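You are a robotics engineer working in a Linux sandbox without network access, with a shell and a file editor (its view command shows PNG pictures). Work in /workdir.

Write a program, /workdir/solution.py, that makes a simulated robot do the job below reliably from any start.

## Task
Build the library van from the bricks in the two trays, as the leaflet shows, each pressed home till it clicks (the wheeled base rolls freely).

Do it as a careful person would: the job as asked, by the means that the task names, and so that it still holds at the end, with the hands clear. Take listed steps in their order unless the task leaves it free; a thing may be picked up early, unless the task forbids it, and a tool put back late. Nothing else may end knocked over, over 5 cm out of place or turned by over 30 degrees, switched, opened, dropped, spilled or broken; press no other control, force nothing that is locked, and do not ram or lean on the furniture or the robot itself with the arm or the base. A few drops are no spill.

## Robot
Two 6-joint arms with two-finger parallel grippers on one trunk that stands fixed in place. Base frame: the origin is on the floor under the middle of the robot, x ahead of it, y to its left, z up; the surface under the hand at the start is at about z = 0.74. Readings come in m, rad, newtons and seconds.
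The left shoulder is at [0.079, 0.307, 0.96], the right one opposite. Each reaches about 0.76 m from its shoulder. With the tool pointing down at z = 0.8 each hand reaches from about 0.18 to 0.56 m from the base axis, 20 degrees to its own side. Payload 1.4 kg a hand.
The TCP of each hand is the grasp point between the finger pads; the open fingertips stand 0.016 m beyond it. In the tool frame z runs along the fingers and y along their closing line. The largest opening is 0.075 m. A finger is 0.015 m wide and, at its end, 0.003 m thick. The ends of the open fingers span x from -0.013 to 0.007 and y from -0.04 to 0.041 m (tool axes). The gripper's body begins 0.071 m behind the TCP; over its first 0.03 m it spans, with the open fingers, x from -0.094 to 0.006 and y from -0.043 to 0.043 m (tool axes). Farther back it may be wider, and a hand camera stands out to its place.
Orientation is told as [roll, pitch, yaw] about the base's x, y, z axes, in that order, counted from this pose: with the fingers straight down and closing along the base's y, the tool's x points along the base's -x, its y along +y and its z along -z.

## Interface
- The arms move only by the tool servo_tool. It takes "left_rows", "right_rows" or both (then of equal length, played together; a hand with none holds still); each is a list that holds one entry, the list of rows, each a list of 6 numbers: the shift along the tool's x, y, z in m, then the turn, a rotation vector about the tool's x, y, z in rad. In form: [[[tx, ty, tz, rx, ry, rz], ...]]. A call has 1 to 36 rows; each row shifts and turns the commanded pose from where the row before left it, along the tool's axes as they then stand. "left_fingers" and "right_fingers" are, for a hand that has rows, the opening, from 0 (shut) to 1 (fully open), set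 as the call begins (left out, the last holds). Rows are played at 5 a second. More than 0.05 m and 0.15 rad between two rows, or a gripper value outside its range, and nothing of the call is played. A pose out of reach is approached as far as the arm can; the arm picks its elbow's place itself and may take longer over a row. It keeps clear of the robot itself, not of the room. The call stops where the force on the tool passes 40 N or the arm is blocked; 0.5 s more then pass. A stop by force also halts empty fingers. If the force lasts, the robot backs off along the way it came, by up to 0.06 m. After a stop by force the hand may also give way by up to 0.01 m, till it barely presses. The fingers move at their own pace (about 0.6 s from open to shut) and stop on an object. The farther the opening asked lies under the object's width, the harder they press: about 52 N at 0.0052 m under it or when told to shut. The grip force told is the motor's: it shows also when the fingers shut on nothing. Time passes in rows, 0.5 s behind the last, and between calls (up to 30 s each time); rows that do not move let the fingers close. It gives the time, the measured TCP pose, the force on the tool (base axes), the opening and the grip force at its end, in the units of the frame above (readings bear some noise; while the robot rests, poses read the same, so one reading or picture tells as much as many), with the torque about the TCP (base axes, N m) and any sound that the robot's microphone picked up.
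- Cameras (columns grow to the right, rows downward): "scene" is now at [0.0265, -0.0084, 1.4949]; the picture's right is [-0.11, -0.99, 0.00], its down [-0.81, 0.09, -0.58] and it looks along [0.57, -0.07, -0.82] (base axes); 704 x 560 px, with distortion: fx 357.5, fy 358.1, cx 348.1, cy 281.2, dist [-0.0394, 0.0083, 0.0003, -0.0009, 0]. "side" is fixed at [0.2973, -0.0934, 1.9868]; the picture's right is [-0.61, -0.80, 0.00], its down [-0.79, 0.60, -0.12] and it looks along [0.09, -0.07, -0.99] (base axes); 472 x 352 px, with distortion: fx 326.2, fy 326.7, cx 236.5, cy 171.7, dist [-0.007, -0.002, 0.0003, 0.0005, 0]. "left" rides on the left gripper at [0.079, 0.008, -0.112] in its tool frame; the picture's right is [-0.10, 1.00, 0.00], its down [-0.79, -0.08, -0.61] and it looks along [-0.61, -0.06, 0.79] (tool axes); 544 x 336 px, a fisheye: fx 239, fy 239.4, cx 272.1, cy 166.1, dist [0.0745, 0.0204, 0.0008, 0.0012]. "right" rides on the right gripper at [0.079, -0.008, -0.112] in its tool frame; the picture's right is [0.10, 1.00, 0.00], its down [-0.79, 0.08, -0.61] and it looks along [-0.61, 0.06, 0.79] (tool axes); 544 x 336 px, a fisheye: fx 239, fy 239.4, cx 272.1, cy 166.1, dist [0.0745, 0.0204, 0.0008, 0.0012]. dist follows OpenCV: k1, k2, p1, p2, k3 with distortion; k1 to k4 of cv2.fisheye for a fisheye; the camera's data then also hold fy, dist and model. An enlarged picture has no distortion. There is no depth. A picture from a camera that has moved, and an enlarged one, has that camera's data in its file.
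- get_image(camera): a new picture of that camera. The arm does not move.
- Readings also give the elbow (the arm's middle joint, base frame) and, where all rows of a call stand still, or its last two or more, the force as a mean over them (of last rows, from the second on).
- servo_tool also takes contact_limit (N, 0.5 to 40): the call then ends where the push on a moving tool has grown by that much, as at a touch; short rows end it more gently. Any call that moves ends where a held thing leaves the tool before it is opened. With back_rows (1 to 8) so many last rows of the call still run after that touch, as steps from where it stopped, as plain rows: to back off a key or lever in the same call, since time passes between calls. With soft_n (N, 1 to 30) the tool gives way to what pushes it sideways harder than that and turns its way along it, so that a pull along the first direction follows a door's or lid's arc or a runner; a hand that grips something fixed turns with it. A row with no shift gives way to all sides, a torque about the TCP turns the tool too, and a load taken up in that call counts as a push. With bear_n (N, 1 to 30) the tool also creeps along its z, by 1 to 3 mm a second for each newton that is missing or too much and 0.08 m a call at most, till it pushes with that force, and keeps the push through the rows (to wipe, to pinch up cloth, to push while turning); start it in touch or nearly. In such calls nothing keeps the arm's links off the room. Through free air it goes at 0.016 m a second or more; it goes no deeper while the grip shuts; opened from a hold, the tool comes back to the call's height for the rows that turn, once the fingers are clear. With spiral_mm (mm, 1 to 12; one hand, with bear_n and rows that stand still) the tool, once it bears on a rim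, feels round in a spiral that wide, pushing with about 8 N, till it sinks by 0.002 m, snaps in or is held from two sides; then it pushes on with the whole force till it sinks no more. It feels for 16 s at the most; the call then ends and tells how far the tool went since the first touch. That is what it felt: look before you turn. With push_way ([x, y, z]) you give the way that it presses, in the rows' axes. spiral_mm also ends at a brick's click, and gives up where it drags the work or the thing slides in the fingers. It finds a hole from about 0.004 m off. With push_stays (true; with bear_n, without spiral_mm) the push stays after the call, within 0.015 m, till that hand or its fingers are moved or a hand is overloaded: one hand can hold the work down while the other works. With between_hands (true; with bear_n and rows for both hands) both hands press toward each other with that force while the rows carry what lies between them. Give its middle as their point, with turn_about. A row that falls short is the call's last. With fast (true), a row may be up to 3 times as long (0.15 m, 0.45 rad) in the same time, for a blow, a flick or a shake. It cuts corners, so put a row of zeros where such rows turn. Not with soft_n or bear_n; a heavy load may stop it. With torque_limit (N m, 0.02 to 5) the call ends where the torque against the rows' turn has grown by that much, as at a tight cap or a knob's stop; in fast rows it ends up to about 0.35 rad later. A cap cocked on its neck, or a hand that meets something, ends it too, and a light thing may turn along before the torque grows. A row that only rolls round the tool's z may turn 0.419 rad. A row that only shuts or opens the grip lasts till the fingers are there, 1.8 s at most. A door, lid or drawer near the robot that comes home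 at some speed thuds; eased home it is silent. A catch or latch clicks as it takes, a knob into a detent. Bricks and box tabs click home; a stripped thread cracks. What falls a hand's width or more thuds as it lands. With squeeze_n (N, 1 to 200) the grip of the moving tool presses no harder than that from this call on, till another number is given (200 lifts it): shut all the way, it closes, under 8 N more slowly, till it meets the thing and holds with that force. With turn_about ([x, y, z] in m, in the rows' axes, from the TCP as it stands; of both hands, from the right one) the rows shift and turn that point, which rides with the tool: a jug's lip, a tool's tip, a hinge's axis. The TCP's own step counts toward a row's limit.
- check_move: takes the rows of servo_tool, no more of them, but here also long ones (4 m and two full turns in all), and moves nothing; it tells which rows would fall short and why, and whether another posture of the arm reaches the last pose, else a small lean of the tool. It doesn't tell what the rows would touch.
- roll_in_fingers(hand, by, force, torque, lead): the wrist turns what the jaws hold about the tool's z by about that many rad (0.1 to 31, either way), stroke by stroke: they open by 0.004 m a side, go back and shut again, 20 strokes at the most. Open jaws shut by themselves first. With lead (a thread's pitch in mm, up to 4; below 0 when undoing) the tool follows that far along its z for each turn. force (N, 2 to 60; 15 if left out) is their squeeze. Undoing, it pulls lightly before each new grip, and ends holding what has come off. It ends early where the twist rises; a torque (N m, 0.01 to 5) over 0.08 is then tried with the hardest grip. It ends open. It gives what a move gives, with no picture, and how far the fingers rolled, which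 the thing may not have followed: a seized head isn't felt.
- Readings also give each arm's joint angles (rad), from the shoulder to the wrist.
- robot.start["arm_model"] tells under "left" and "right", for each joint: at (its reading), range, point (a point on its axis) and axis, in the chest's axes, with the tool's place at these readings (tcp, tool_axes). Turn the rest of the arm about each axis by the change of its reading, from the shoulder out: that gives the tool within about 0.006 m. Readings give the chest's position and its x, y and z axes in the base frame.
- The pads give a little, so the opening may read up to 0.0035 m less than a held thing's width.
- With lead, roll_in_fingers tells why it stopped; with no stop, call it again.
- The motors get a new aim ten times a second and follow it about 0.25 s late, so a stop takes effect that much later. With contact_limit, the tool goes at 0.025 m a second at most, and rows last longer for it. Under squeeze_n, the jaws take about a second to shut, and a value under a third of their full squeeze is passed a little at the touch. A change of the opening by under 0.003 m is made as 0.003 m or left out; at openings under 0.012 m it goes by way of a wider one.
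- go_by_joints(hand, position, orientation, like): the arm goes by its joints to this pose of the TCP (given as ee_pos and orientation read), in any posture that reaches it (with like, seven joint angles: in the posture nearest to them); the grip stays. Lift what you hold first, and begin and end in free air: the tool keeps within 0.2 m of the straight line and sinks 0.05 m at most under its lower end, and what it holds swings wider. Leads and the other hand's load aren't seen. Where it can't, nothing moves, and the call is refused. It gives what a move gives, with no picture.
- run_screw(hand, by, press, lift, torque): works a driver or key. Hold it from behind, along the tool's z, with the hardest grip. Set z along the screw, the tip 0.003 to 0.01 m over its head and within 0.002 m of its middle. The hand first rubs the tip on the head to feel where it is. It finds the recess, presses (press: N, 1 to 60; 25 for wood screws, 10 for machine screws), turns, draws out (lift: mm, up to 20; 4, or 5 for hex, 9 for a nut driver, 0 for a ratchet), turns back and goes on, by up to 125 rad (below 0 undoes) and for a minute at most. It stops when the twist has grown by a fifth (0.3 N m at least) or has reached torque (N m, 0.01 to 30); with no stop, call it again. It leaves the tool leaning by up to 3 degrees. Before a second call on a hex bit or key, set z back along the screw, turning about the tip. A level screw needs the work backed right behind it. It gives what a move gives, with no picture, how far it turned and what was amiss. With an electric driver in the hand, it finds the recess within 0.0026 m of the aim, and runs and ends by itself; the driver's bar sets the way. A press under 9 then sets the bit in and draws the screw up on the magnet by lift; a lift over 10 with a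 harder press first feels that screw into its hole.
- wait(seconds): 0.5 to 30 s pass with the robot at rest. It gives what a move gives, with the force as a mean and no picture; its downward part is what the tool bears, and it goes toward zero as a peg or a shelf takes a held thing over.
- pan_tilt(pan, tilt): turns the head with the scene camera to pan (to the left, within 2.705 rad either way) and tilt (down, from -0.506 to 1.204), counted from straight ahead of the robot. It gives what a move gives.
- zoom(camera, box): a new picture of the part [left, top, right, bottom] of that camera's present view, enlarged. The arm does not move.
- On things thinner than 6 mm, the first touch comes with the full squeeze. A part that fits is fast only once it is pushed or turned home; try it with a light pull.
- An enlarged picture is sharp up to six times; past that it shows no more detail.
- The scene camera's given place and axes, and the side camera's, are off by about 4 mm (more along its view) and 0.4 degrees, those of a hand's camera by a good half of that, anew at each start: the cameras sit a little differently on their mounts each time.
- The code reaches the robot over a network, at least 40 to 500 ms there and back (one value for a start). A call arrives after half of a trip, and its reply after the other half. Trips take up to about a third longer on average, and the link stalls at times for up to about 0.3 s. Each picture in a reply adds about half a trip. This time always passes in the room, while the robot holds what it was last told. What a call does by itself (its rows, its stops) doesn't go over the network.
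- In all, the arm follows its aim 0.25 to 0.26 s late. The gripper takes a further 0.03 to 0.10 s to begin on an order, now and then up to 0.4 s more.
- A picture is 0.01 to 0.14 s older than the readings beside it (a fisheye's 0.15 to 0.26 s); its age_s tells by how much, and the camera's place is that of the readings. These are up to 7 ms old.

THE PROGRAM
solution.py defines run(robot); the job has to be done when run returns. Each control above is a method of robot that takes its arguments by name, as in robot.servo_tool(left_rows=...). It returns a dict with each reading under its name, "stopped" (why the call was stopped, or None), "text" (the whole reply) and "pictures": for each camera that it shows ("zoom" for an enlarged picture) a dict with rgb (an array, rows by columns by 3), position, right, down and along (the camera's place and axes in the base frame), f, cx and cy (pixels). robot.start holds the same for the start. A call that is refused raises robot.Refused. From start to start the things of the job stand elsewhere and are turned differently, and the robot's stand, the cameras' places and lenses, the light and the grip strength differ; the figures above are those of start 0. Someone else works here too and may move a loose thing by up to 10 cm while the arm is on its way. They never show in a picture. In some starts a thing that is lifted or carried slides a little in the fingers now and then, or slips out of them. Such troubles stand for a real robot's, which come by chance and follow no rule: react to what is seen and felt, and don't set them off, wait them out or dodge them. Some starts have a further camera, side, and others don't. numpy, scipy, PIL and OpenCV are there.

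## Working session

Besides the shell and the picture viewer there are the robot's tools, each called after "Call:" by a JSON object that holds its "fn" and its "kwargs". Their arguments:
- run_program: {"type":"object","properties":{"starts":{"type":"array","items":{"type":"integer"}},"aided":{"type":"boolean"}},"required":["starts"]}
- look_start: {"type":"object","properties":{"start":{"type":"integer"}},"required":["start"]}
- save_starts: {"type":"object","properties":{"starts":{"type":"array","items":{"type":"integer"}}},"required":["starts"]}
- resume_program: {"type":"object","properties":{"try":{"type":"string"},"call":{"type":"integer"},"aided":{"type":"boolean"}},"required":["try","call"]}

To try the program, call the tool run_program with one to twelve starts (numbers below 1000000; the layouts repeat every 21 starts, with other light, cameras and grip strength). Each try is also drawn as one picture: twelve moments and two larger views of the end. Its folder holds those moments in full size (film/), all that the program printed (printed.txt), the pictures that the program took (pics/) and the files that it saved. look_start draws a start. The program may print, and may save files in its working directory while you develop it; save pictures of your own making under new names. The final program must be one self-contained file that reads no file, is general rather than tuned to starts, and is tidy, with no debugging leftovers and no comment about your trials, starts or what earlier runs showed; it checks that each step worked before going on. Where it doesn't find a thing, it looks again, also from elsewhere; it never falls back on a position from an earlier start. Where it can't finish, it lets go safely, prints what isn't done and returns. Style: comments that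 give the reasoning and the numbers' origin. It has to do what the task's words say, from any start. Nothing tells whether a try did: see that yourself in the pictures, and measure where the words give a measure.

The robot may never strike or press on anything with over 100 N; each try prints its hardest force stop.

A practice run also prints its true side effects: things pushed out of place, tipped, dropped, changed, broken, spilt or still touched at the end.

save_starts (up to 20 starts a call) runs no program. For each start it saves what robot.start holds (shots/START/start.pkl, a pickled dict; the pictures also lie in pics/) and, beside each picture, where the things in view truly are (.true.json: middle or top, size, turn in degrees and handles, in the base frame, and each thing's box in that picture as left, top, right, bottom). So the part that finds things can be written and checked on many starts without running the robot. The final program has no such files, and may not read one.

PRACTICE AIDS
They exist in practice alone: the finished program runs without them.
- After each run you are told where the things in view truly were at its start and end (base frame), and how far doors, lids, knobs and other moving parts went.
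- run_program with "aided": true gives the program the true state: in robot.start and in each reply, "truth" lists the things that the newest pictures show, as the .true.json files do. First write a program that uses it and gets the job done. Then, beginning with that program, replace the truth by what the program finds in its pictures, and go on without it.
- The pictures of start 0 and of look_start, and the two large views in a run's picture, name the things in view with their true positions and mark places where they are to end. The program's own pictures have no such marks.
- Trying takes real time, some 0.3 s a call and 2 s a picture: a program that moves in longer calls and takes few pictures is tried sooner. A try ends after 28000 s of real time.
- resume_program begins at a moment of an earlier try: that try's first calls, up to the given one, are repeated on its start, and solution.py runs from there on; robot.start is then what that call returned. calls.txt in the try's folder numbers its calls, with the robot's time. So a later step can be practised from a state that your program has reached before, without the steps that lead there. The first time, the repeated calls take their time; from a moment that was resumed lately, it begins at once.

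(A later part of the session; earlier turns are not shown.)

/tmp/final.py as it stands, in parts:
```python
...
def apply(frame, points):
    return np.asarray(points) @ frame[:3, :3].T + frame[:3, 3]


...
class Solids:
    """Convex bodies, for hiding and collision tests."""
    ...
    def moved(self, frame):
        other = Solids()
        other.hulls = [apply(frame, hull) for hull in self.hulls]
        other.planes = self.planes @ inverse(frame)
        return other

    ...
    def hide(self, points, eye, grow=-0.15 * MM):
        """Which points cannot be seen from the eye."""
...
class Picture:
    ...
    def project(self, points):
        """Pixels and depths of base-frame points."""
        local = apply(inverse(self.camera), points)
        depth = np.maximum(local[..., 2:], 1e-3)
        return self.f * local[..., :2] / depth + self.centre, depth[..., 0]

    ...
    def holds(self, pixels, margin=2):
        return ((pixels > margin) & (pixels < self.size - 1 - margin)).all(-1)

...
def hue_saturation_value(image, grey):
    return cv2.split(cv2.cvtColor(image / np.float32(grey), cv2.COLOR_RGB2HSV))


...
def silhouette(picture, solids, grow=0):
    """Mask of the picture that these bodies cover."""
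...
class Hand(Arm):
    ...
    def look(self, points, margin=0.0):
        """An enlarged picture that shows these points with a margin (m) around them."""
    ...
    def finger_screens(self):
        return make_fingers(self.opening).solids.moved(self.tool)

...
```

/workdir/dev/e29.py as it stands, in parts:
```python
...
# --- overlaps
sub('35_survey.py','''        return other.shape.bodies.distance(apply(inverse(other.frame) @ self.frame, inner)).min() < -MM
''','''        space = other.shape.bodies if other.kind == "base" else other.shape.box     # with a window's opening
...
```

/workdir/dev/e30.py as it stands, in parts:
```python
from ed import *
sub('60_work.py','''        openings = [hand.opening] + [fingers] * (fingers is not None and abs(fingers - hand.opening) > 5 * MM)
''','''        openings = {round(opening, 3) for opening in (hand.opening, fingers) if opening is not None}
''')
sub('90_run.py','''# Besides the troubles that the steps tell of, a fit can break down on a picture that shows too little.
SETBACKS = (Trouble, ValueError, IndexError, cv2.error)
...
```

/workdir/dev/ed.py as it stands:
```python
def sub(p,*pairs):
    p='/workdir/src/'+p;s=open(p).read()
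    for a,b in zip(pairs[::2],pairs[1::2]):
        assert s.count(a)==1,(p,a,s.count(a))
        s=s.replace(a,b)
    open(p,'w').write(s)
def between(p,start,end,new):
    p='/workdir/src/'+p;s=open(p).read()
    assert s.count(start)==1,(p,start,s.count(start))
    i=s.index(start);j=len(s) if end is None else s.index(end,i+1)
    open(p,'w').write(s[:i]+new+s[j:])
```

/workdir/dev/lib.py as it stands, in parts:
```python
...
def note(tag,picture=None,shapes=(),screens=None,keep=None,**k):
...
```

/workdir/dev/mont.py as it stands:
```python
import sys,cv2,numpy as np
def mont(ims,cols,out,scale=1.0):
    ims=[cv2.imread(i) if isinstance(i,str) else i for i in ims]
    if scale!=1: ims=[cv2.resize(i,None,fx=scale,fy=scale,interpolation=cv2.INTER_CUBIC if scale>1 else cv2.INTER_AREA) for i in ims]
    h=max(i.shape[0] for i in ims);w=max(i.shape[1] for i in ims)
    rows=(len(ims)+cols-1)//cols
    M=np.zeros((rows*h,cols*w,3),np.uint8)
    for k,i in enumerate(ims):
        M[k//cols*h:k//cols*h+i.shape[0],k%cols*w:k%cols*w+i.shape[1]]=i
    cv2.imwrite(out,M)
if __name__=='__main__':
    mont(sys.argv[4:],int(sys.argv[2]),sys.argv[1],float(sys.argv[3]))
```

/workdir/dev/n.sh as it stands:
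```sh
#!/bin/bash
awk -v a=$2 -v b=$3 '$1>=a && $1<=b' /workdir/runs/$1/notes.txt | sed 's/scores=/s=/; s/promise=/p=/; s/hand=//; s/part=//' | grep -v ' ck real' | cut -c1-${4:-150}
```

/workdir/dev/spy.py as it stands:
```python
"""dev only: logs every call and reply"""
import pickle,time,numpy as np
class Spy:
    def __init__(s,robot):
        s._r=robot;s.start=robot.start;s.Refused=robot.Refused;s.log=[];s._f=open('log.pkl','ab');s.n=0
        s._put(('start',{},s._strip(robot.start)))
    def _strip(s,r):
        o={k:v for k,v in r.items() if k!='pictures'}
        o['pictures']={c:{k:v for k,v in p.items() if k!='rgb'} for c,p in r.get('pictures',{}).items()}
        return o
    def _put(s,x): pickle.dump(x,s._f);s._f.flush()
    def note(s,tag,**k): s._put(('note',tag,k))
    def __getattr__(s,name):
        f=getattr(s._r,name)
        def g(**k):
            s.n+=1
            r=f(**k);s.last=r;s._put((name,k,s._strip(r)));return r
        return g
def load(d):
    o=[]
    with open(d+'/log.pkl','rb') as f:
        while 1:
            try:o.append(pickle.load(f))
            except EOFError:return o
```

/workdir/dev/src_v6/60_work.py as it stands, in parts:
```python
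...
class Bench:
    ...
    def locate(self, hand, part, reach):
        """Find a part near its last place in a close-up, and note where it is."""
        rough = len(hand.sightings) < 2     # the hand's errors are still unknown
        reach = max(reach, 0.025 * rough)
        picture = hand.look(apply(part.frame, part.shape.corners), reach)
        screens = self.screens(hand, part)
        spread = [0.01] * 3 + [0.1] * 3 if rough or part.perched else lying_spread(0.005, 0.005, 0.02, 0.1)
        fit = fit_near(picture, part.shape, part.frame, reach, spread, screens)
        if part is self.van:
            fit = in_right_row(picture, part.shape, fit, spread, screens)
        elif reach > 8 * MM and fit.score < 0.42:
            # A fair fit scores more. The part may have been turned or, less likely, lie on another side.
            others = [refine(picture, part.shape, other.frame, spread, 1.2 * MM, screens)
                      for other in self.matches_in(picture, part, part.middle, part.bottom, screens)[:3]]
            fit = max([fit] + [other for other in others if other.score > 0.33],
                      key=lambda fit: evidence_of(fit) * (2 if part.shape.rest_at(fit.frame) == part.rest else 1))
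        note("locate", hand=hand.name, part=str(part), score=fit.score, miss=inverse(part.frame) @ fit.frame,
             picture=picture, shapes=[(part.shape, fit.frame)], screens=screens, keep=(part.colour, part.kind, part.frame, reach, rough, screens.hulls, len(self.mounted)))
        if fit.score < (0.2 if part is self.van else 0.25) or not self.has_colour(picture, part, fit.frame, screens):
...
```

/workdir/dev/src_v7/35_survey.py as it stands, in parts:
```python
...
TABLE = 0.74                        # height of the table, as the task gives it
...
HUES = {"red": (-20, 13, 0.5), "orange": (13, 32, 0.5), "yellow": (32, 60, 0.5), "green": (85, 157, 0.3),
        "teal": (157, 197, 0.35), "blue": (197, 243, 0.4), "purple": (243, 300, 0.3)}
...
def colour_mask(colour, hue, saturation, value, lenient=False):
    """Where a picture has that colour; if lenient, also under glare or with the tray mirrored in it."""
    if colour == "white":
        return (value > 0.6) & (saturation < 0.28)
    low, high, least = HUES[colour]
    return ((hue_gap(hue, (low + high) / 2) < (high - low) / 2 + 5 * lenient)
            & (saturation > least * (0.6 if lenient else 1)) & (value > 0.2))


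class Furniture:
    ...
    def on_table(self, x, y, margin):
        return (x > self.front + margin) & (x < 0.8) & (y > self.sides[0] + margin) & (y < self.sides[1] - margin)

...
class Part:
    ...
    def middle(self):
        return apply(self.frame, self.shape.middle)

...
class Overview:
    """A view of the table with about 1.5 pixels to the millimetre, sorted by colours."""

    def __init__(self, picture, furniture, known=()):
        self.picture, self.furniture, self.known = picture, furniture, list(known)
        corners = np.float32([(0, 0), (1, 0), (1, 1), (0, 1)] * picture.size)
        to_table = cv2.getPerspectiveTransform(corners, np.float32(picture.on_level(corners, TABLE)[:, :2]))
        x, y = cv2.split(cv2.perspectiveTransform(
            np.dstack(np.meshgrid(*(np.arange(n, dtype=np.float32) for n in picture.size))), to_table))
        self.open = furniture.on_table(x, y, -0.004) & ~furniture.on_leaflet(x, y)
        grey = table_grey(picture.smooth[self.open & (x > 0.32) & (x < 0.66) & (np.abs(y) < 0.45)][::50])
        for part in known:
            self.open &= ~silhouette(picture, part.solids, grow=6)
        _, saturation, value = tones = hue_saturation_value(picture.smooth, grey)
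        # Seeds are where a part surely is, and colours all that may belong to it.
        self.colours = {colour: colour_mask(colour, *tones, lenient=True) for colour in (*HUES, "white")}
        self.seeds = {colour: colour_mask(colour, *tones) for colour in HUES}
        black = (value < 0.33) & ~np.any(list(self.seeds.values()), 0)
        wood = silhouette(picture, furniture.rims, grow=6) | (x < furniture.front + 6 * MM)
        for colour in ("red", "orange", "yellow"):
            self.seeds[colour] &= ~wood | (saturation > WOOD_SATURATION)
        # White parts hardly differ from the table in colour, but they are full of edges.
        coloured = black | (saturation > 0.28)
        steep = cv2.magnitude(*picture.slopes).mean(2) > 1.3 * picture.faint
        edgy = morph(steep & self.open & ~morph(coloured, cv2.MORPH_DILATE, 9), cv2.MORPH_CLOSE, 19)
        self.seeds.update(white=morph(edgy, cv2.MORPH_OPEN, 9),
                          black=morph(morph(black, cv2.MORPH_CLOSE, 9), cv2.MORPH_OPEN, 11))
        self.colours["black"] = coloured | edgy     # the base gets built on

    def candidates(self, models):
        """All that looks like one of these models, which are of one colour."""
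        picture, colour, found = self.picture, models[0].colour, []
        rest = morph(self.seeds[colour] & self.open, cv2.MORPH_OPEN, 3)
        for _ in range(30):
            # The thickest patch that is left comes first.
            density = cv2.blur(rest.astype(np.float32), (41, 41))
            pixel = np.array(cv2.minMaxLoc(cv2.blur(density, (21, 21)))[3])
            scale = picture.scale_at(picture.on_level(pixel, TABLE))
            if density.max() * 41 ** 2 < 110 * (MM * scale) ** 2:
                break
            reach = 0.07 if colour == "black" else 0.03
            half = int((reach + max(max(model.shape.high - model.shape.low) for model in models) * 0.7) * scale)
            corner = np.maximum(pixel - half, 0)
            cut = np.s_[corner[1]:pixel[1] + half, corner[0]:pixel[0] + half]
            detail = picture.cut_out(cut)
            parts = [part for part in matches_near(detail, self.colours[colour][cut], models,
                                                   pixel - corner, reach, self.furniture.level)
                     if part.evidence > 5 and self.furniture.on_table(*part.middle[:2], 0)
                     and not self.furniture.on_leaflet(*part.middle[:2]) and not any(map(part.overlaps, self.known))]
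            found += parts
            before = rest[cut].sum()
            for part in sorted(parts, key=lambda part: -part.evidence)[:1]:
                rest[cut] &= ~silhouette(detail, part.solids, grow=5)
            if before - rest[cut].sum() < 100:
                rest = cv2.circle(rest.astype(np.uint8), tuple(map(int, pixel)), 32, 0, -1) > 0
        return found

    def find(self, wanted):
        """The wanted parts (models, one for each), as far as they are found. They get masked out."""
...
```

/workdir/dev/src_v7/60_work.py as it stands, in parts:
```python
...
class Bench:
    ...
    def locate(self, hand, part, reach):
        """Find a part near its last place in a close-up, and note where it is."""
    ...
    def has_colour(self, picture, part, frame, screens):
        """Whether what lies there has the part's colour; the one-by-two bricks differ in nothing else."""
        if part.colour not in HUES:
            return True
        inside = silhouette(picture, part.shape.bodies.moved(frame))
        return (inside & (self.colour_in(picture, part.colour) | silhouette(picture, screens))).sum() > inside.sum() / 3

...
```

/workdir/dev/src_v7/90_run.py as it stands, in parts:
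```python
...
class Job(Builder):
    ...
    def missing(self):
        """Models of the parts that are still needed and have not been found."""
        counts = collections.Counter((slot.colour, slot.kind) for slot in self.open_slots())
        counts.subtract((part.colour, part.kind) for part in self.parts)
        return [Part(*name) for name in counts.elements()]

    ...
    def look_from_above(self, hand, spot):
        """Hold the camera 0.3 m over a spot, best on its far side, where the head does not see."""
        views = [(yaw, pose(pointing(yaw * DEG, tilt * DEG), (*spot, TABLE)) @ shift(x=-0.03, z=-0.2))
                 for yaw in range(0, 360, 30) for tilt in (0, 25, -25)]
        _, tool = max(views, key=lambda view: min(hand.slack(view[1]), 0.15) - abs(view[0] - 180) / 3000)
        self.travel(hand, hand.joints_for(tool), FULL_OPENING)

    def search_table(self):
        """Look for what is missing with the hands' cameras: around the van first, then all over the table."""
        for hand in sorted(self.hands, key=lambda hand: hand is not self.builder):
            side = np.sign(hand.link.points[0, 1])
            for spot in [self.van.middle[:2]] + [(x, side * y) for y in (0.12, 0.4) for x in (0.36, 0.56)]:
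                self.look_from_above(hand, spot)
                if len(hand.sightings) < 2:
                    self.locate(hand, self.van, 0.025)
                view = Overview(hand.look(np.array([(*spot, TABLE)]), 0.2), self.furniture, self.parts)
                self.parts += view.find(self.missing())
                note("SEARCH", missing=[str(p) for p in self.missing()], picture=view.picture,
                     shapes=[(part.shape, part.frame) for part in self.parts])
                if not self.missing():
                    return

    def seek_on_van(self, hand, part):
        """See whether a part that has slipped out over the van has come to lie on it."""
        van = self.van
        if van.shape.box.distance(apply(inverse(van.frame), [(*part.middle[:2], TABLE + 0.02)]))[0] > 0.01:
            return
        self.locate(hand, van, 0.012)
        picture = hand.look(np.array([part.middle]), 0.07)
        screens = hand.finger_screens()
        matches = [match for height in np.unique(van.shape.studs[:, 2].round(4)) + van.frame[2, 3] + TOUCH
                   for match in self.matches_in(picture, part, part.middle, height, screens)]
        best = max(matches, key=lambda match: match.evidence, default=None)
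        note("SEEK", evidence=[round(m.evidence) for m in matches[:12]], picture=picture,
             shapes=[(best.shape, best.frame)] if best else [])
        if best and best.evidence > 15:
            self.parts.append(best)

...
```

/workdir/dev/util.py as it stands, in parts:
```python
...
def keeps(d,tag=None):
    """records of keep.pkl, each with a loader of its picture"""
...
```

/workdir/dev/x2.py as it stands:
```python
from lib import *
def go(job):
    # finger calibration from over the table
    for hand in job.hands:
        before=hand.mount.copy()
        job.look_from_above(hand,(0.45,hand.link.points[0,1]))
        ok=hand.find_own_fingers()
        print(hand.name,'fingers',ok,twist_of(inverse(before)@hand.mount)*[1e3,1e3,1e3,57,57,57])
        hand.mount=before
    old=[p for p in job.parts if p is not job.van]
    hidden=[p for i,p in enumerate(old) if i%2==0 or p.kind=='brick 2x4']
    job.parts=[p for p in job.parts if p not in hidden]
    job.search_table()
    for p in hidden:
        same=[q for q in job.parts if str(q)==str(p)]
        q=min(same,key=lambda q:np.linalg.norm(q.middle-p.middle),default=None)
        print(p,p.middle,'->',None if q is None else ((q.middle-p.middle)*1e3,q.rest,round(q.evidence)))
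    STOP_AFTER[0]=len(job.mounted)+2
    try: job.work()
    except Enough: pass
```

View /tmp/m.png

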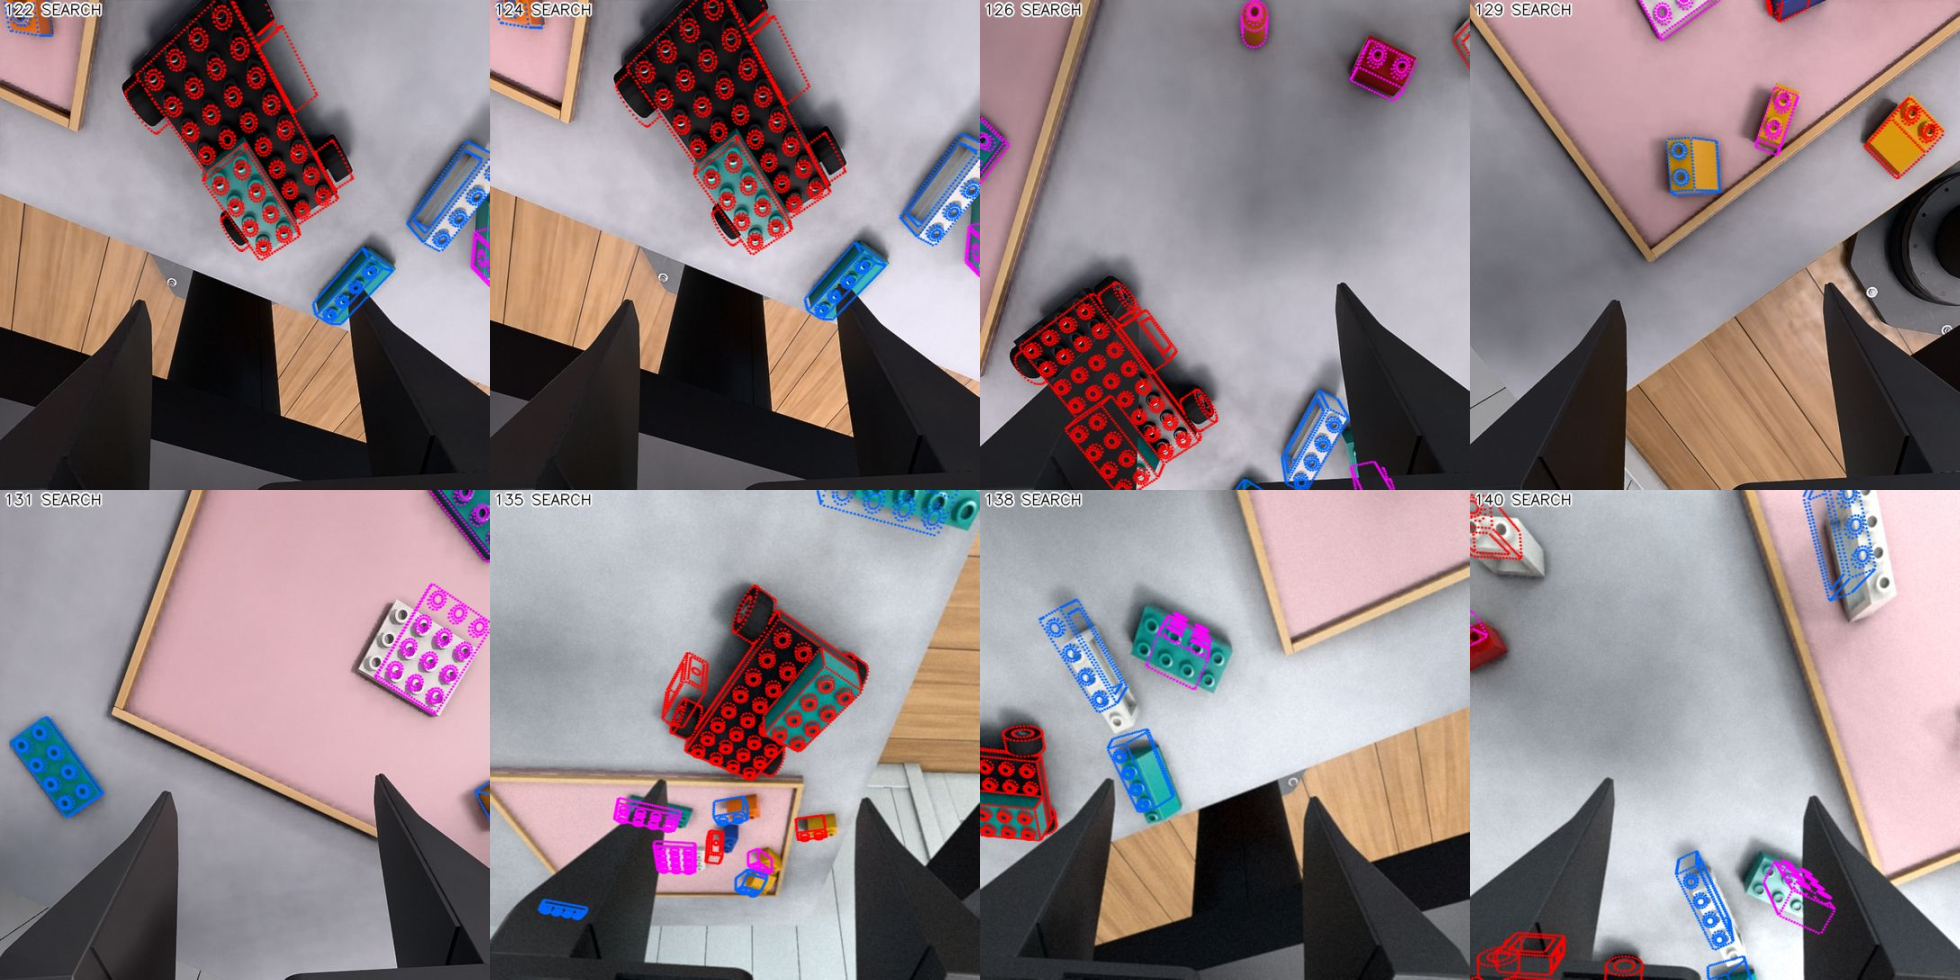

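```bash
cd /workdir && cat dev/util.py | head -60; cat dev/w1.py; cat dev/ed.py
```

```text
import glob,json,os
from lib import *
import lib
from spy import load
from mont import mont
def picdata(png):
    d=json.load(open(png[:-4]+'.json'));d['rgb']=cv2.imread(png)[:,:,::-1].copy();return d
def draw(pic,items,screens=None,im=None,up=1):
    im=cv2.resize(pic.rgb[:,:,::-1].copy(),None,fx=up,fy=up,interpolation=cv2.INTER_CUBIC) if im is None else im
    for k,(shape,frame) in enumerate(items):
        e=visible_edges(pic,shape,frame,screens)
        for u in pic.project(apply(frame,e[:,:3]))[0]:
            cv2.circle(im,(int(((u[0]+.5)*up-.5)*16),int(((u[1]+.5)*up-.5)*16)),14,[(0,0,255),(255,0,255),(255,100,0)][k%3],-1,cv2.LINE_AA,4)
    return im
def txt(im,s,p=(4,16),c=(0,0,0)):
    cv2.putText(im,s,p,0,.5,(255,255,255),3,cv2.LINE_AA);cv2.putText(im,s,p,0,.5,c,1,cv2.LINE_AA);return im
def ts(T): 
    t=twist_of(T);return np.r_[t[:3]*1e3,t[3:]/DEG].round(2)
import pickle
def keeps(d,tag=None):
    """records of keep.pkl, each with a loader of its picture"""
    L=[x for x in load(d) if x[0]!='note']
    Z=sorted(glob.glob(f'{d}/pics/*_zoom.png'),key=lambda f:int(f.split('/')[-1].split('_')[0]))
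    F=dict(zip([n for n,x in enumerate(L) if x[0]=='zoom'],Z))
    with open(d+'/keep.pkl','rb') as f:
        while 1:
            try: k=pickle.load(f)
            except EOFError: return
            if tag in(None,k['tag']):
                k['file']=F.get(k['n']);k['pic']=lambda k=k:Picture(picdata(k['file']),k['camera']);yield k
def mounted_of(d):
    S={str(s):s for st in LEAFLET for s in st};o=[];cur=None
    for l in open(d+'/notes.txt'):
        if ' MOUNT ' in l: cur=S[l.split('slot=')[1].strip()]
        if ' SEATED ' in l: o.append(cur)
    V=[SHAPES['base']]
    for s in o: V.append(V[-1].joined(SHAPES[s.kind],s.frame))
    return o,V
import sys;sys.path.insert(0,'/workdir/dev')
from util import *
d='/workdir/runs/'+sys.argv[1];want=list(map(int,sys.argv[2:]));ims=[]
o,V=mounted_of(d)
for k in keeps(d,'measure'):
    if k['n'] in want:
        p=k['pic']();kind,m,sf,tool,op=k['keep']
        ims+=[txt(p.rgb[:,:,::-1].copy(),str(k['n'])),draw(p,[(SHAPES[kind],k['frames'][0]),(V[m],k['frames'][1]),(make_fingers(op),tool)])]
mont(ims,4,'/tmp/w.png',0.8)
def sub(p,*pairs):
    p='/workdir/src/'+p;s=open(p).read()
    for a,b in zip(pairs[::2],pairs[1::2]):
        assert s.count(a)==1,(p,a,s.count(a))
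        s=s.replace(a,b)
    open(p,'w').write(s)
def between(p,start,end,new):
    p='/workdir/src/'+p;s=open(p).read()
    assert s.count(start)==1,(p,start,s.count(start))
    i=s.index(start);j=len(s) if end is None else s.index(end,i+1)
    open(p,'w').write(s[:i]+new+s[j:])
```

```bash
cd /workdir && cat > dev/w8.py <<'EOF'
import sys;sys.path.insert(0,'/workdir/dev')
from util import *
R=[]
for d in sorted(glob.glob('/workdir/runs/035_*')):
    for k in keeps(d,'locate'):
        colour,kind,frame,reach,rough,hulls,m=k['keep']
        R.append((colour,kind,k['k']['score'],d[-3:],k['n'],reach,rough))
        if colour!='white': continue
        p=k['pic']();inside=silhouette(p,SHAPES[kind].bodies.moved(k['frames'][0]));scr=silhouette(p,Solids(hulls))
        h,s,v=hue_saturation_value(p.smooth,np.percentile(p.smooth,80))
        f=lambda m:(inside&(m|scr)).sum()/max(1,inside.sum())
        R[-1]+=(f((v>0.6)&(s<0.28)),f((v>0.4)&(s<0.35)))
W=[r for r in R if r[0]=='white']
print(len(W))
for r in sorted(W,key=lambda r:r[-2])[:8]: print(r)
print()
import collections
for key in sorted({r[:2] for r in R}):
    s=np.array([r[2] for r in R if r[:2]==key]);print(key,len(s),np.sort(s)[:5].round(2),np.percentile(s,[5,50]).round(2))
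EOF
OMP_NUM_THREADS=1 python dev/w8.py
```

```text
353
('white', 'window 1x4', 0.2655516980263014, '134', 887, 0.015, False, np.float64(0.23892009119724184), np.float64(0.9588222209864873))
('white', 'window 1x2', 0.4074951327240235, '136', 819, 0.005, False, np.float64(0.2930631631363236), np.float64(0.7968360975983453))
('white', 'window 1x4', 0.5353939764503847, '128', 821, 0.005, False, np.float64(0.3366036051118924), np.float64(0.8891902449913499))
('white', 'window 1x4', 0.5250775828672555, '128', 819, 0.005, False, np.float64(0.35132386344374006), np.float64(0.903741623441932))
('white', 'window 1x2', 0.46995520201030805, '144', 683, 0.005, False, np.float64(0.35377235819342906), np.float64(0.9805241714104083))
('white', 'window 1x2', 0.4208924170373371, '136', 823, 0.005, False, np.float64(0.36576760232084055), np.float64(0.8117453347969265))
('white', 'window 1x2', 0.42647218006498855, '136', 821, 0.005, False, np.float64(0.36839462299134734), np.float64(0.8106072311495673))
('white', 'window 1x2', 0.4107206837769327, '143', 639, 0.005, False, np.float64(0.3849545227201156), np.float64(0.8157938610303244))

('black', 'base') 889 [0.32 0.34 0.34 0.34 0.34] [0.4  0.49]
('blue', 'brick 1x2') 83 [0.47 0.5  0.51 0.51 0.52] [0.52 0.61]
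('green', 'brick 1x2') 80 [0.48 0.49 0.5  0.5  0.5 ] [0.5  0.59]
('orange', 'brick 1x2') 67 [0.5  0.52 0.53 0.53 0.53] [0.53 0.6 ]
('orange', 'round 1x1') 77 [0.36 0.39 0.42 0.43 0.43] [0.43 0.53]
('purple', 'brick 1x2') 102 [0.45 0.47 0.48 0.49 0.49] [0.49 0.6 ]
('red', 'brick 1x2') 80 [0.04 0.49 0.5  0.52 0.53] [0.53 0.59]
('teal', 'brick 2x4') 258 [0.02 0.04 0.05 0.06 0.09] [0.49 0.58]
('teal', 'plate 2x4') 204 [0.06 0.09 0.43 0.44 0.45] [0.47 0.57]
('teal', 'slope 2x4') 91 [0.02 0.05 0.09 0.42 0.44] [0.44 0.55]
('white', 'plate 3x4') 86 [0.49 0.5  0.51 0.52 0.52] [0.52 0.57]
('white', 'window 1x2') 128 [0.35 0.37 0.38 0.39 0.39] [0.41 0.49]
('white', 'window 1x4') 139 [0.27 0.36 0.38 0.4  0.41] [0.46 0.54]
('yellow', 'brick 1x2') 84 [0.47 0.48 0.52 0.52 0.52] [0.52 0.62]
('yellow', 'slope 2x2') 151 [0.42 0.43 0.43 0.45 0.45] [0.46 0.54]
```

```bash
cd /workdir && bash dev/n.sh 035_start134 883 905 200; python dev/mont.py /tmp/m.png 3 1 runs/035_start134/fits/0887.jpg runs/035_start134/fits/0889.jpg runs/035_start134/fits/0891.jpg
```

```text
884 LATCHED left=0
884 PICK left white window 1x4 cost=6.7 reach=0.701
884 travel right route=1 room=23.6
885 travel left route=1 room=21.5
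887 locate left white window 1x4 score=0.266 miss=[-1.4 -4.3 -2.7 -0.4 0.5 0.0]
887 TROUBLE what=the white window 1x4 has to be taken in another way
887 PICK left white window 1x4 cost=7.24 reach=0.704
887 travel left route=1 room=24.9
889 locate left white window 1x4 score=0.517 miss=[-2.2 1.8 3.7 0.5 -0.6 -0.5]
891 locate left white window 1x4 score=0.469 miss=[-1.2 1.5 0.7 -0.1 0.0 -0.1]
891   above miss=[-1.0 2.4 -27.4 -0.3 -0.4 -0.2] room=7
893 locate left white window 1x4 score=0.488 miss=[0.7 -1.0 -0.2 0.0 -0.1 0.0]
893   above miss=[0.5 -0.0 -24.5 -0.0 0.2 -0.3] room=7
894   at grip miss=[1.0 0.7 -0.1 -0.2 0.3 -0.2] force=[-4.6 2 0.7]
895   shut miss=[0.1 1.1 -0.3 -0.3 0.2 -0.1] force=[1.4 -0.6 -0.1] opening=0.0146
897 hold score=0.463 miss=[-3.7 0.8 1.5 0.2 -2.1 -1.1] opening=0.0146 hold=[1.0 0.0 41.5 167.2 -0.0 -66.7]
897 PUT left white window 1x4 at=[407.0 -90.0 740.0 0.0 0.0 75.0]
897 travel left route=2 room=25
899 hold score=0.53 miss=[-0.0 -0.0 -0.0 -0.3 -0.1 -0.0] opening=0.0146 hold=[-2.7 -0.8 42.9 -165.4 -1.6 69.5]
900   down miss=[0.2 0.1 1.1 0.2 -0.3 -0.1] force=[1 -0.6 0.2]
903 locate left white window 1x4 score=0.534 miss=[-2.2 1.4 0.9 0.1 -0.1 0.5]
903 PICK right white window 1x4 cost=0 reach=0.399
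903 travel left route=1 room=22
904 travel right route=1 room=21.3
```

View /tmp/m.png

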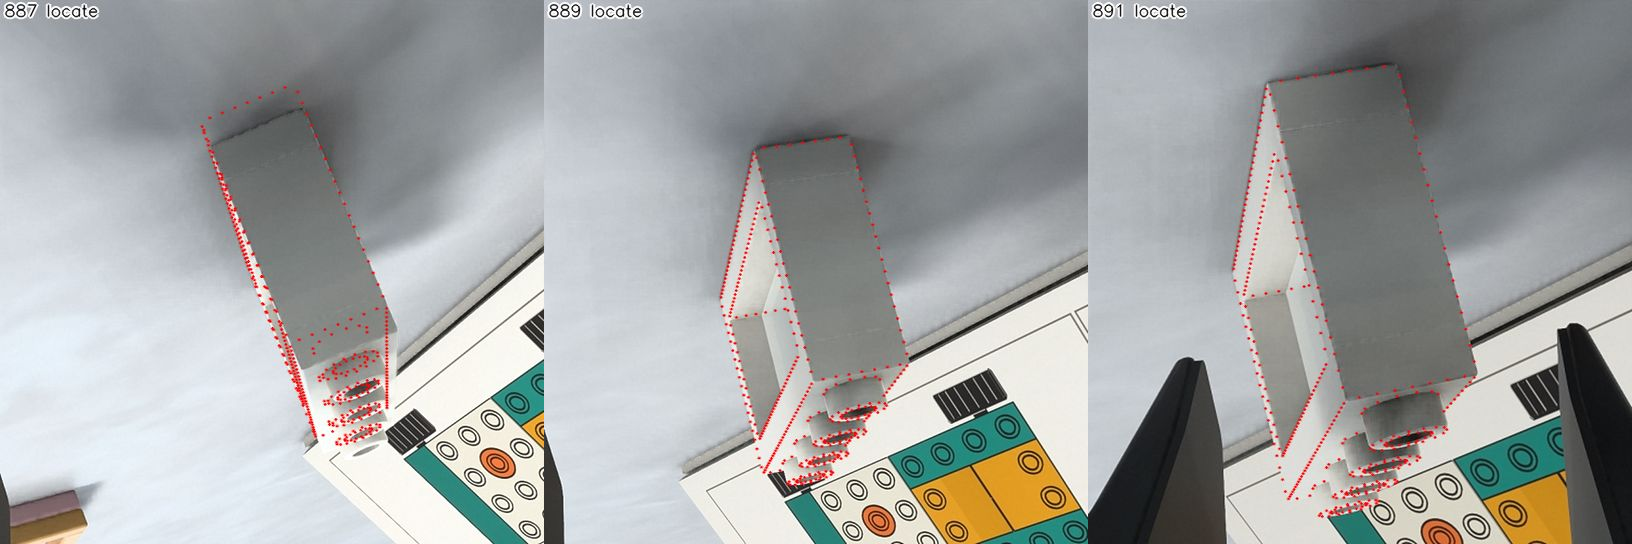

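```bash
cd /workdir && cat > dev/e31.py <<'EOF'
from ed import *
sub('35_survey.py',
'''    """Where a picture has that colour; if lenient, also under glare or with the tray mirrored in it."""
    if colour == "white":
        return (value > 0.6) & (saturation < 0.28)
''','''    """Where a picture has that colour; if lenient, also in shade, under glare or with the tray mirrored in it."""
    if colour == "white":
        return (value > 0.4) & (saturation < 0.35) if lenient else (value > 0.6) & (saturation < 0.28)
''',
'''colour_mask(colour, *tones, lenient=True) for colour in (*HUES, "white")}''',
'''colour_mask(colour, *tones, lenient=colour in HUES) for colour in (*HUES, "white")}''',
'''    """A view of the table with about 1.5 pixels to the millimetre, sorted by colours."""

    def __init__(self, picture, furniture, known=()):
        self.picture, self.furniture, self.known = picture, furniture, list(known)
''','''    """A view of the table with about 1.5 pixels to the millimetre, sorted by colours.

    known: the parts that are not looked for. credible: a further test of each candidate.
    """

    def __init__(self, picture, furniture, known=(), credible=lambda part: True):
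        self.picture, self.furniture, self.known, self.credible = picture, furniture, list(known), credible
''',
'''                     if part.evidence > 5 and self.furniture.on_table(*part.middle[:2], 0)
''','''                     if part.evidence > 5 and self.credible(part) and self.furniture.on_table(*part.middle[:2], 0)
''')
sub('60_work.py',
'''        if part.colour not in HUES:
            return True
''','''        if part is self.van:
            return True
''')
between('90_run.py','    def search_table(self):','    def seek_on_van(','''    def scan(self, hand, spot):
        """Add the missing parts that the hand's camera shows clearly and whole around a spot."""
        picture, fingers = hand.look(np.array([(*spot, TABLE)]), 0.2), hand.finger_screens()

        def credible(part):
            corners = apply(part.frame, part.shape.box.hulls[0])
            return (part.evidence > 15 and picture.holds(picture.project(corners)[0], 10).all()
                    and not fingers.hide(corners, picture.eye).any())

        self.parts += Overview(picture, self.furniture, self.parts, credible).find(self.missing())
        note("SEARCH", missing=[str(p) for p in self.missing()], picture=picture, evidence=[round(p.evidence) for p in self.parts[-4:]],
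             shapes=[(part.shape, part.frame) for part in self.parts])

    def search_table(self):
        """Look for what is missing with the hands' cameras: around the van first, then all over the table."""
        for hand in sorted(self.hands, key=lambda hand: hand is not self.builder):
            self.look_from_above(hand, self.van.middle[:2])
            self.locate(hand, self.van, 0.025)      # which also shows the hand where it is
            side = np.sign(hand.link.points[0, 1])
            spots = [self.van.middle[:2] + (0.05, y) for y in (-0.06, 0.06)]
            for spot in spots + [(x, side * y) for y in (0.07, 0.22, 0.37, 0.52) for x in (0.32, 0.43, 0.54, 0.65)]:
                self.look_from_above(hand, spot)
                self.scan(hand, spot)
                if not self.missing():
                    return

''')
EOF
cd dev && python e31.py && cd .. && python dev/gox.py x2 035_start144 114 && sed -i 's/STOP_AFTER\[0\]=len(job.mounted)+2/STOP_AFTER[0]=len(job.mounted)/' dev/x2.py
```

```text
(no output)
```

Call:
{"fn": "resume_program", "kwargs": {"try": "035_start144", "call": 114}}

```text
start 144: the program ran to its end; ended at 623 s after 75 calls; force stops 0; side effects: none; picture: runs/038_start144/film.png
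truly, at the start (base frame, m): black wheeled base middle [0.504, 0.009, 0.758], turned -73.0 degrees; teal two-by-four brick middle [0.477, -0.391, 0.758], turned -175.0 degrees; teal two-by-four brick middle [0.373, -0.088, 0.752], turned -139.0 degrees; teal two-by-four brick middle [0.4, 0.046, 0.752], turned -68.0 degrees; teal two-by-four sloped brick middle [0.285, -0.014, 0.752], turned -99.0 degrees; red one-by-two brick middle [0.619, 0.04, 0.752], turned 91.0 degrees; yellow one-by-two brick middle [0.333, 0.365, 0.758], turned -56.0 degrees; blue one-by-two brick middle [0.377, 0.155, 0.752], turned -127.0 degrees; green one-by-two brick middle [0.555, -0.336, 0.758], turned -135.0 degrees; purple one-by-two brick middle [0.425, -0.264, 0.758], turned -150.0 degrees; orange one-by-two brick middle [0.368, 0.255, 0.758], turned 17.0 degrees; white one-by-two window frame middle [0.656, -0.01, 0.761], turned 64.0 degrees; white one-by-two window frame middle [0.548, -0.4, 0.767], turned 87.0 degrees; white one-by-four window frame middle [0.565, -0.207, 0.767], turned -6.0 degrees; white one-by-four window frame middle [0.379, -0.03, 0.761], turned -1.0 degrees; teal two-by-four building plate middle [0.646, 0.542, 0.745], turned 147.0 degrees
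truly, at the end (base frame, m): black wheeled base middle [0.356, 0.121, 0.758], turned -121.0 degrees; teal two-by-four brick middle [0.477, -0.391, 0.758], turned -175.0 degrees; teal two-by-four brick middle [0.373, -0.088, 0.752], turned -139.0 degrees; teal two-by-four brick middle [0.326, 0.101, 0.784], turned 59.0 degrees; teal two-by-four sloped brick middle [0.285, -0.014, 0.752], turned -99.0 degrees; red one-by-two brick middle [0.619, 0.04, 0.752], turned 91.0 degrees; yellow one-by-two brick middle [0.333, 0.365, 0.758], turned -56.0 degrees; blue one-by-two brick middle [0.384, 0.314, 0.758], turned -105.0 degrees; green one-by-two brick middle [0.555, -0.336, 0.758], turned -135.0 degrees; purple one-by-two brick middle [0.425, -0.264, 0.758], turned -150.0 degrees; orange one-by-two brick middle [0.368, 0.255, 0.758], turned 17.0 degrees; white one-by-two window frame middle [0.656, -0.01, 0.761], turned 64.0 degrees; white one-by-two window frame middle [0.548, -0.4, 0.767], turned 87.0 degrees; white one-by-four window frame middle [0.565, -0.207, 0.767], turned -6.0 degrees; white one-by-four window frame middle [0.379, -0.03, 0.761], turned -1.0 degrees; teal two-by-four building plate middle [0.646, 0.542, 0.745], turned 147.0 degrees
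left fingers True [-0.012 -0.151  0.173  0.005 -0.003  0.018]
right fingers True [ 0.022  0.1    0.043  0.003 -0.001 -0.003]
teal brick 2x4 [ 0.378 -0.086  0.752] -> (array([ 1.386, -2.882, -0.657]), 0, 163)
teal brick 2x4 [ 0.482 -0.391  0.758] -> (array([-102.928,  301.406,   -6.676]), 0, 163)
teal plate 2x4 [0.653 0.548 0.745] -> (array([-190.462, -270.508,    5.998]), 0, 177)
yellow slope 2x2 [0.346 0.43  0.758] -> (array([-0.301,  2.311,  0.348]), 0, 96)
blue brick 1x2 [0.386 0.315 0.757] -> (array([ 2.713, -0.372,  1.056]), 0, 76)
orange round 1x1 [0.615 0.126 0.752] -> (array([-0.962,  0.261, -1.078]), 0, 35)
purple brick 1x2 [ 0.43  -0.263  0.758] -> (array([-18.744,  -7.972,  -0.115]), 0, 62)
white plate 3x4 [0.452 0.376 0.751] -> (array([ 0.574, -0.087,  2.106]), 0, 179)
white window 1x4 [ 0.384 -0.028  0.761] -> (array([ 1.495, -2.259,  0.332]), 0, 81)
white window 1x2 [ 0.554 -0.399  0.767] -> (array([109.428, 391.243,  -6.008]), 0, 57)
```

```bash
cd /workdir && grep "SEARCH\|locate" runs/038_start144/notes.txt | cut -c1-200; python dev/mont.py /tmp/m.png 8 0.46 $(grep SEARCH runs/038_start144/notes.txt | awk '{printf "runs/038_start144/fits/%04d.jpg ", $1}')
```

```text
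122 locate hand=left part=black base score=0.447 miss=[3.4 -1.4 1.1 -0.2 -0.2 0.4]
124 SEARCH missing=['teal brick 2x4', 'blue brick 1x2', 'purple brick 1x2', 'white window 1x2', 'teal plate 2x4', 'white plate 3x4', 'yellow slope 2x2', 'orange round 1x1'] evidence=[84, 57, 163, 81]
126 SEARCH missing=['teal brick 2x4', 'blue brick 1x2', 'purple brick 1x2', 'white window 1x2', 'teal plate 2x4', 'white plate 3x4', 'yellow slope 2x2', 'orange round 1x1'] evidence=[84, 57, 163, 81]
128 SEARCH missing=['teal brick 2x4', 'blue brick 1x2', 'purple brick 1x2', 'white window 1x2', 'teal plate 2x4', 'white plate 3x4', 'yellow slope 2x2', 'orange round 1x1'] evidence=[84, 57, 163, 81]
130 SEARCH missing=['teal brick 2x4', 'blue brick 1x2', 'purple brick 1x2', 'white window 1x2', 'teal plate 2x4', 'white plate 3x4', 'yellow slope 2x2', 'orange round 1x1'] evidence=[84, 57, 163, 81]
132 SEARCH missing=['teal brick 2x4', 'blue brick 1x2', 'purple brick 1x2', 'white window 1x2', 'teal plate 2x4', 'white plate 3x4', 'yellow slope 2x2', 'orange round 1x1'] evidence=[84, 57, 163, 81]
134 SEARCH missing=['teal brick 2x4', 'blue brick 1x2', 'purple brick 1x2', 'white window 1x2', 'teal plate 2x4', 'white plate 3x4', 'yellow slope 2x2'] evidence=[57, 163, 81, 35]
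136 SEARCH missing=['teal brick 2x4', 'blue brick 1x2', 'purple brick 1x2', 'white window 1x2', 'teal plate 2x4', 'white plate 3x4', 'yellow slope 2x2'] evidence=[57, 163, 81, 35]
138 SEARCH missing=['teal brick 2x4', 'purple brick 1x2', 'white window 1x2', 'teal plate 2x4', 'white plate 3x4', 'yellow slope 2x2'] evidence=[163, 81, 35, 76]
141 SEARCH missing=['teal brick 2x4', 'purple brick 1x2', 'white window 1x2', 'teal plate 2x4', 'yellow slope 2x2'] evidence=[81, 35, 76, 179]
143 SEARCH missing=['teal brick 2x4', 'purple brick 1x2', 'white window 1x2', 'teal plate 2x4', 'yellow slope 2x2'] evidence=[81, 35, 76, 179]
145 SEARCH missing=['teal brick 2x4', 'purple brick 1x2', 'white window 1x2', 'teal plate 2x4'] evidence=[35, 76, 179, 96]
147 SEARCH missing=['teal brick 2x4', 'purple brick 1x2', 'white window 1x2', 'teal plate 2x4'] evidence=[35, 76, 179, 96]
149 SEARCH missing=['teal brick 2x4', 'purple brick 1x2', 'white window 1x2', 'teal plate 2x4'] evidence=[35, 76, 179, 96]
152 SEARCH missing=['teal brick 2x4', 'purple brick 1x2', 'white window 1x2', 'teal plate 2x4'] evidence=[35, 76, 179, 96]
155 SEARCH missing=['teal brick 2x4', 'purple brick 1x2', 'white window 1x2', 'teal plate 2x4'] evidence=[35, 76, 179, 96]
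157 SEARCH missing=['teal brick 2x4', 'purple brick 1x2', 'white window 1x2', 'teal plate 2x4'] evidence=[35, 76, 179, 96]
159 SEARCH missing=['teal brick 2x4', 'purple brick 1x2', 'white window 1x2', 'teal plate 2x4'] evidence=[35, 76, 179, 96]
161 SEARCH missing=['purple brick 1x2', 'teal plate 2x4'] evidence=[179, 96, 207, 22]
164 locate hand=right part=black base score=0.461 miss=[29.0 14.4 13.5 -1.1 -5.7 0.7]
166 SEARCH missing=['purple brick 1x2', 'teal plate 2x4'] evidence=[179, 96, 207, 22]
168 SEARCH missing=['purple brick 1x2', 'teal plate 2x4'] evidence=[179, 96, 207, 22]
170 SEARCH missing=['purple brick 1x2', 'teal plate 2x4'] evidence=[179, 96, 207, 22]
172 SEARCH missing=['purple brick 1x2', 'teal plate 2x4'] evidence=[179, 96, 207, 22]
174 SEARCH missing=['purple brick 1x2', 'teal plate 2x4'] evidence=[179, 96, 207, 22]
176 SEARCH missing=['purple brick 1x2', 'teal plate 2x4'] evidence=[179, 96, 207, 22]
178 SEARCH missing=['purple brick 1x2', 'teal plate 2x4'] evidence=[179, 96, 207, 22]
180 SEARCH missing=['teal plate 2x4'] evidence=[96, 207, 22, 62]
182 SEARCH missing=['teal plate 2x4'] evidence=[96, 207, 22, 62]
185 SEARCH missing=['teal plate 2x4'] evidence=[96, 207, 22, 62]
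187 SEARCH missing=['teal plate 2x4'] evidence=[96, 207, 22, 62]
189 SEARCH missing=[] evidence=[207, 22, 62, 171]
```

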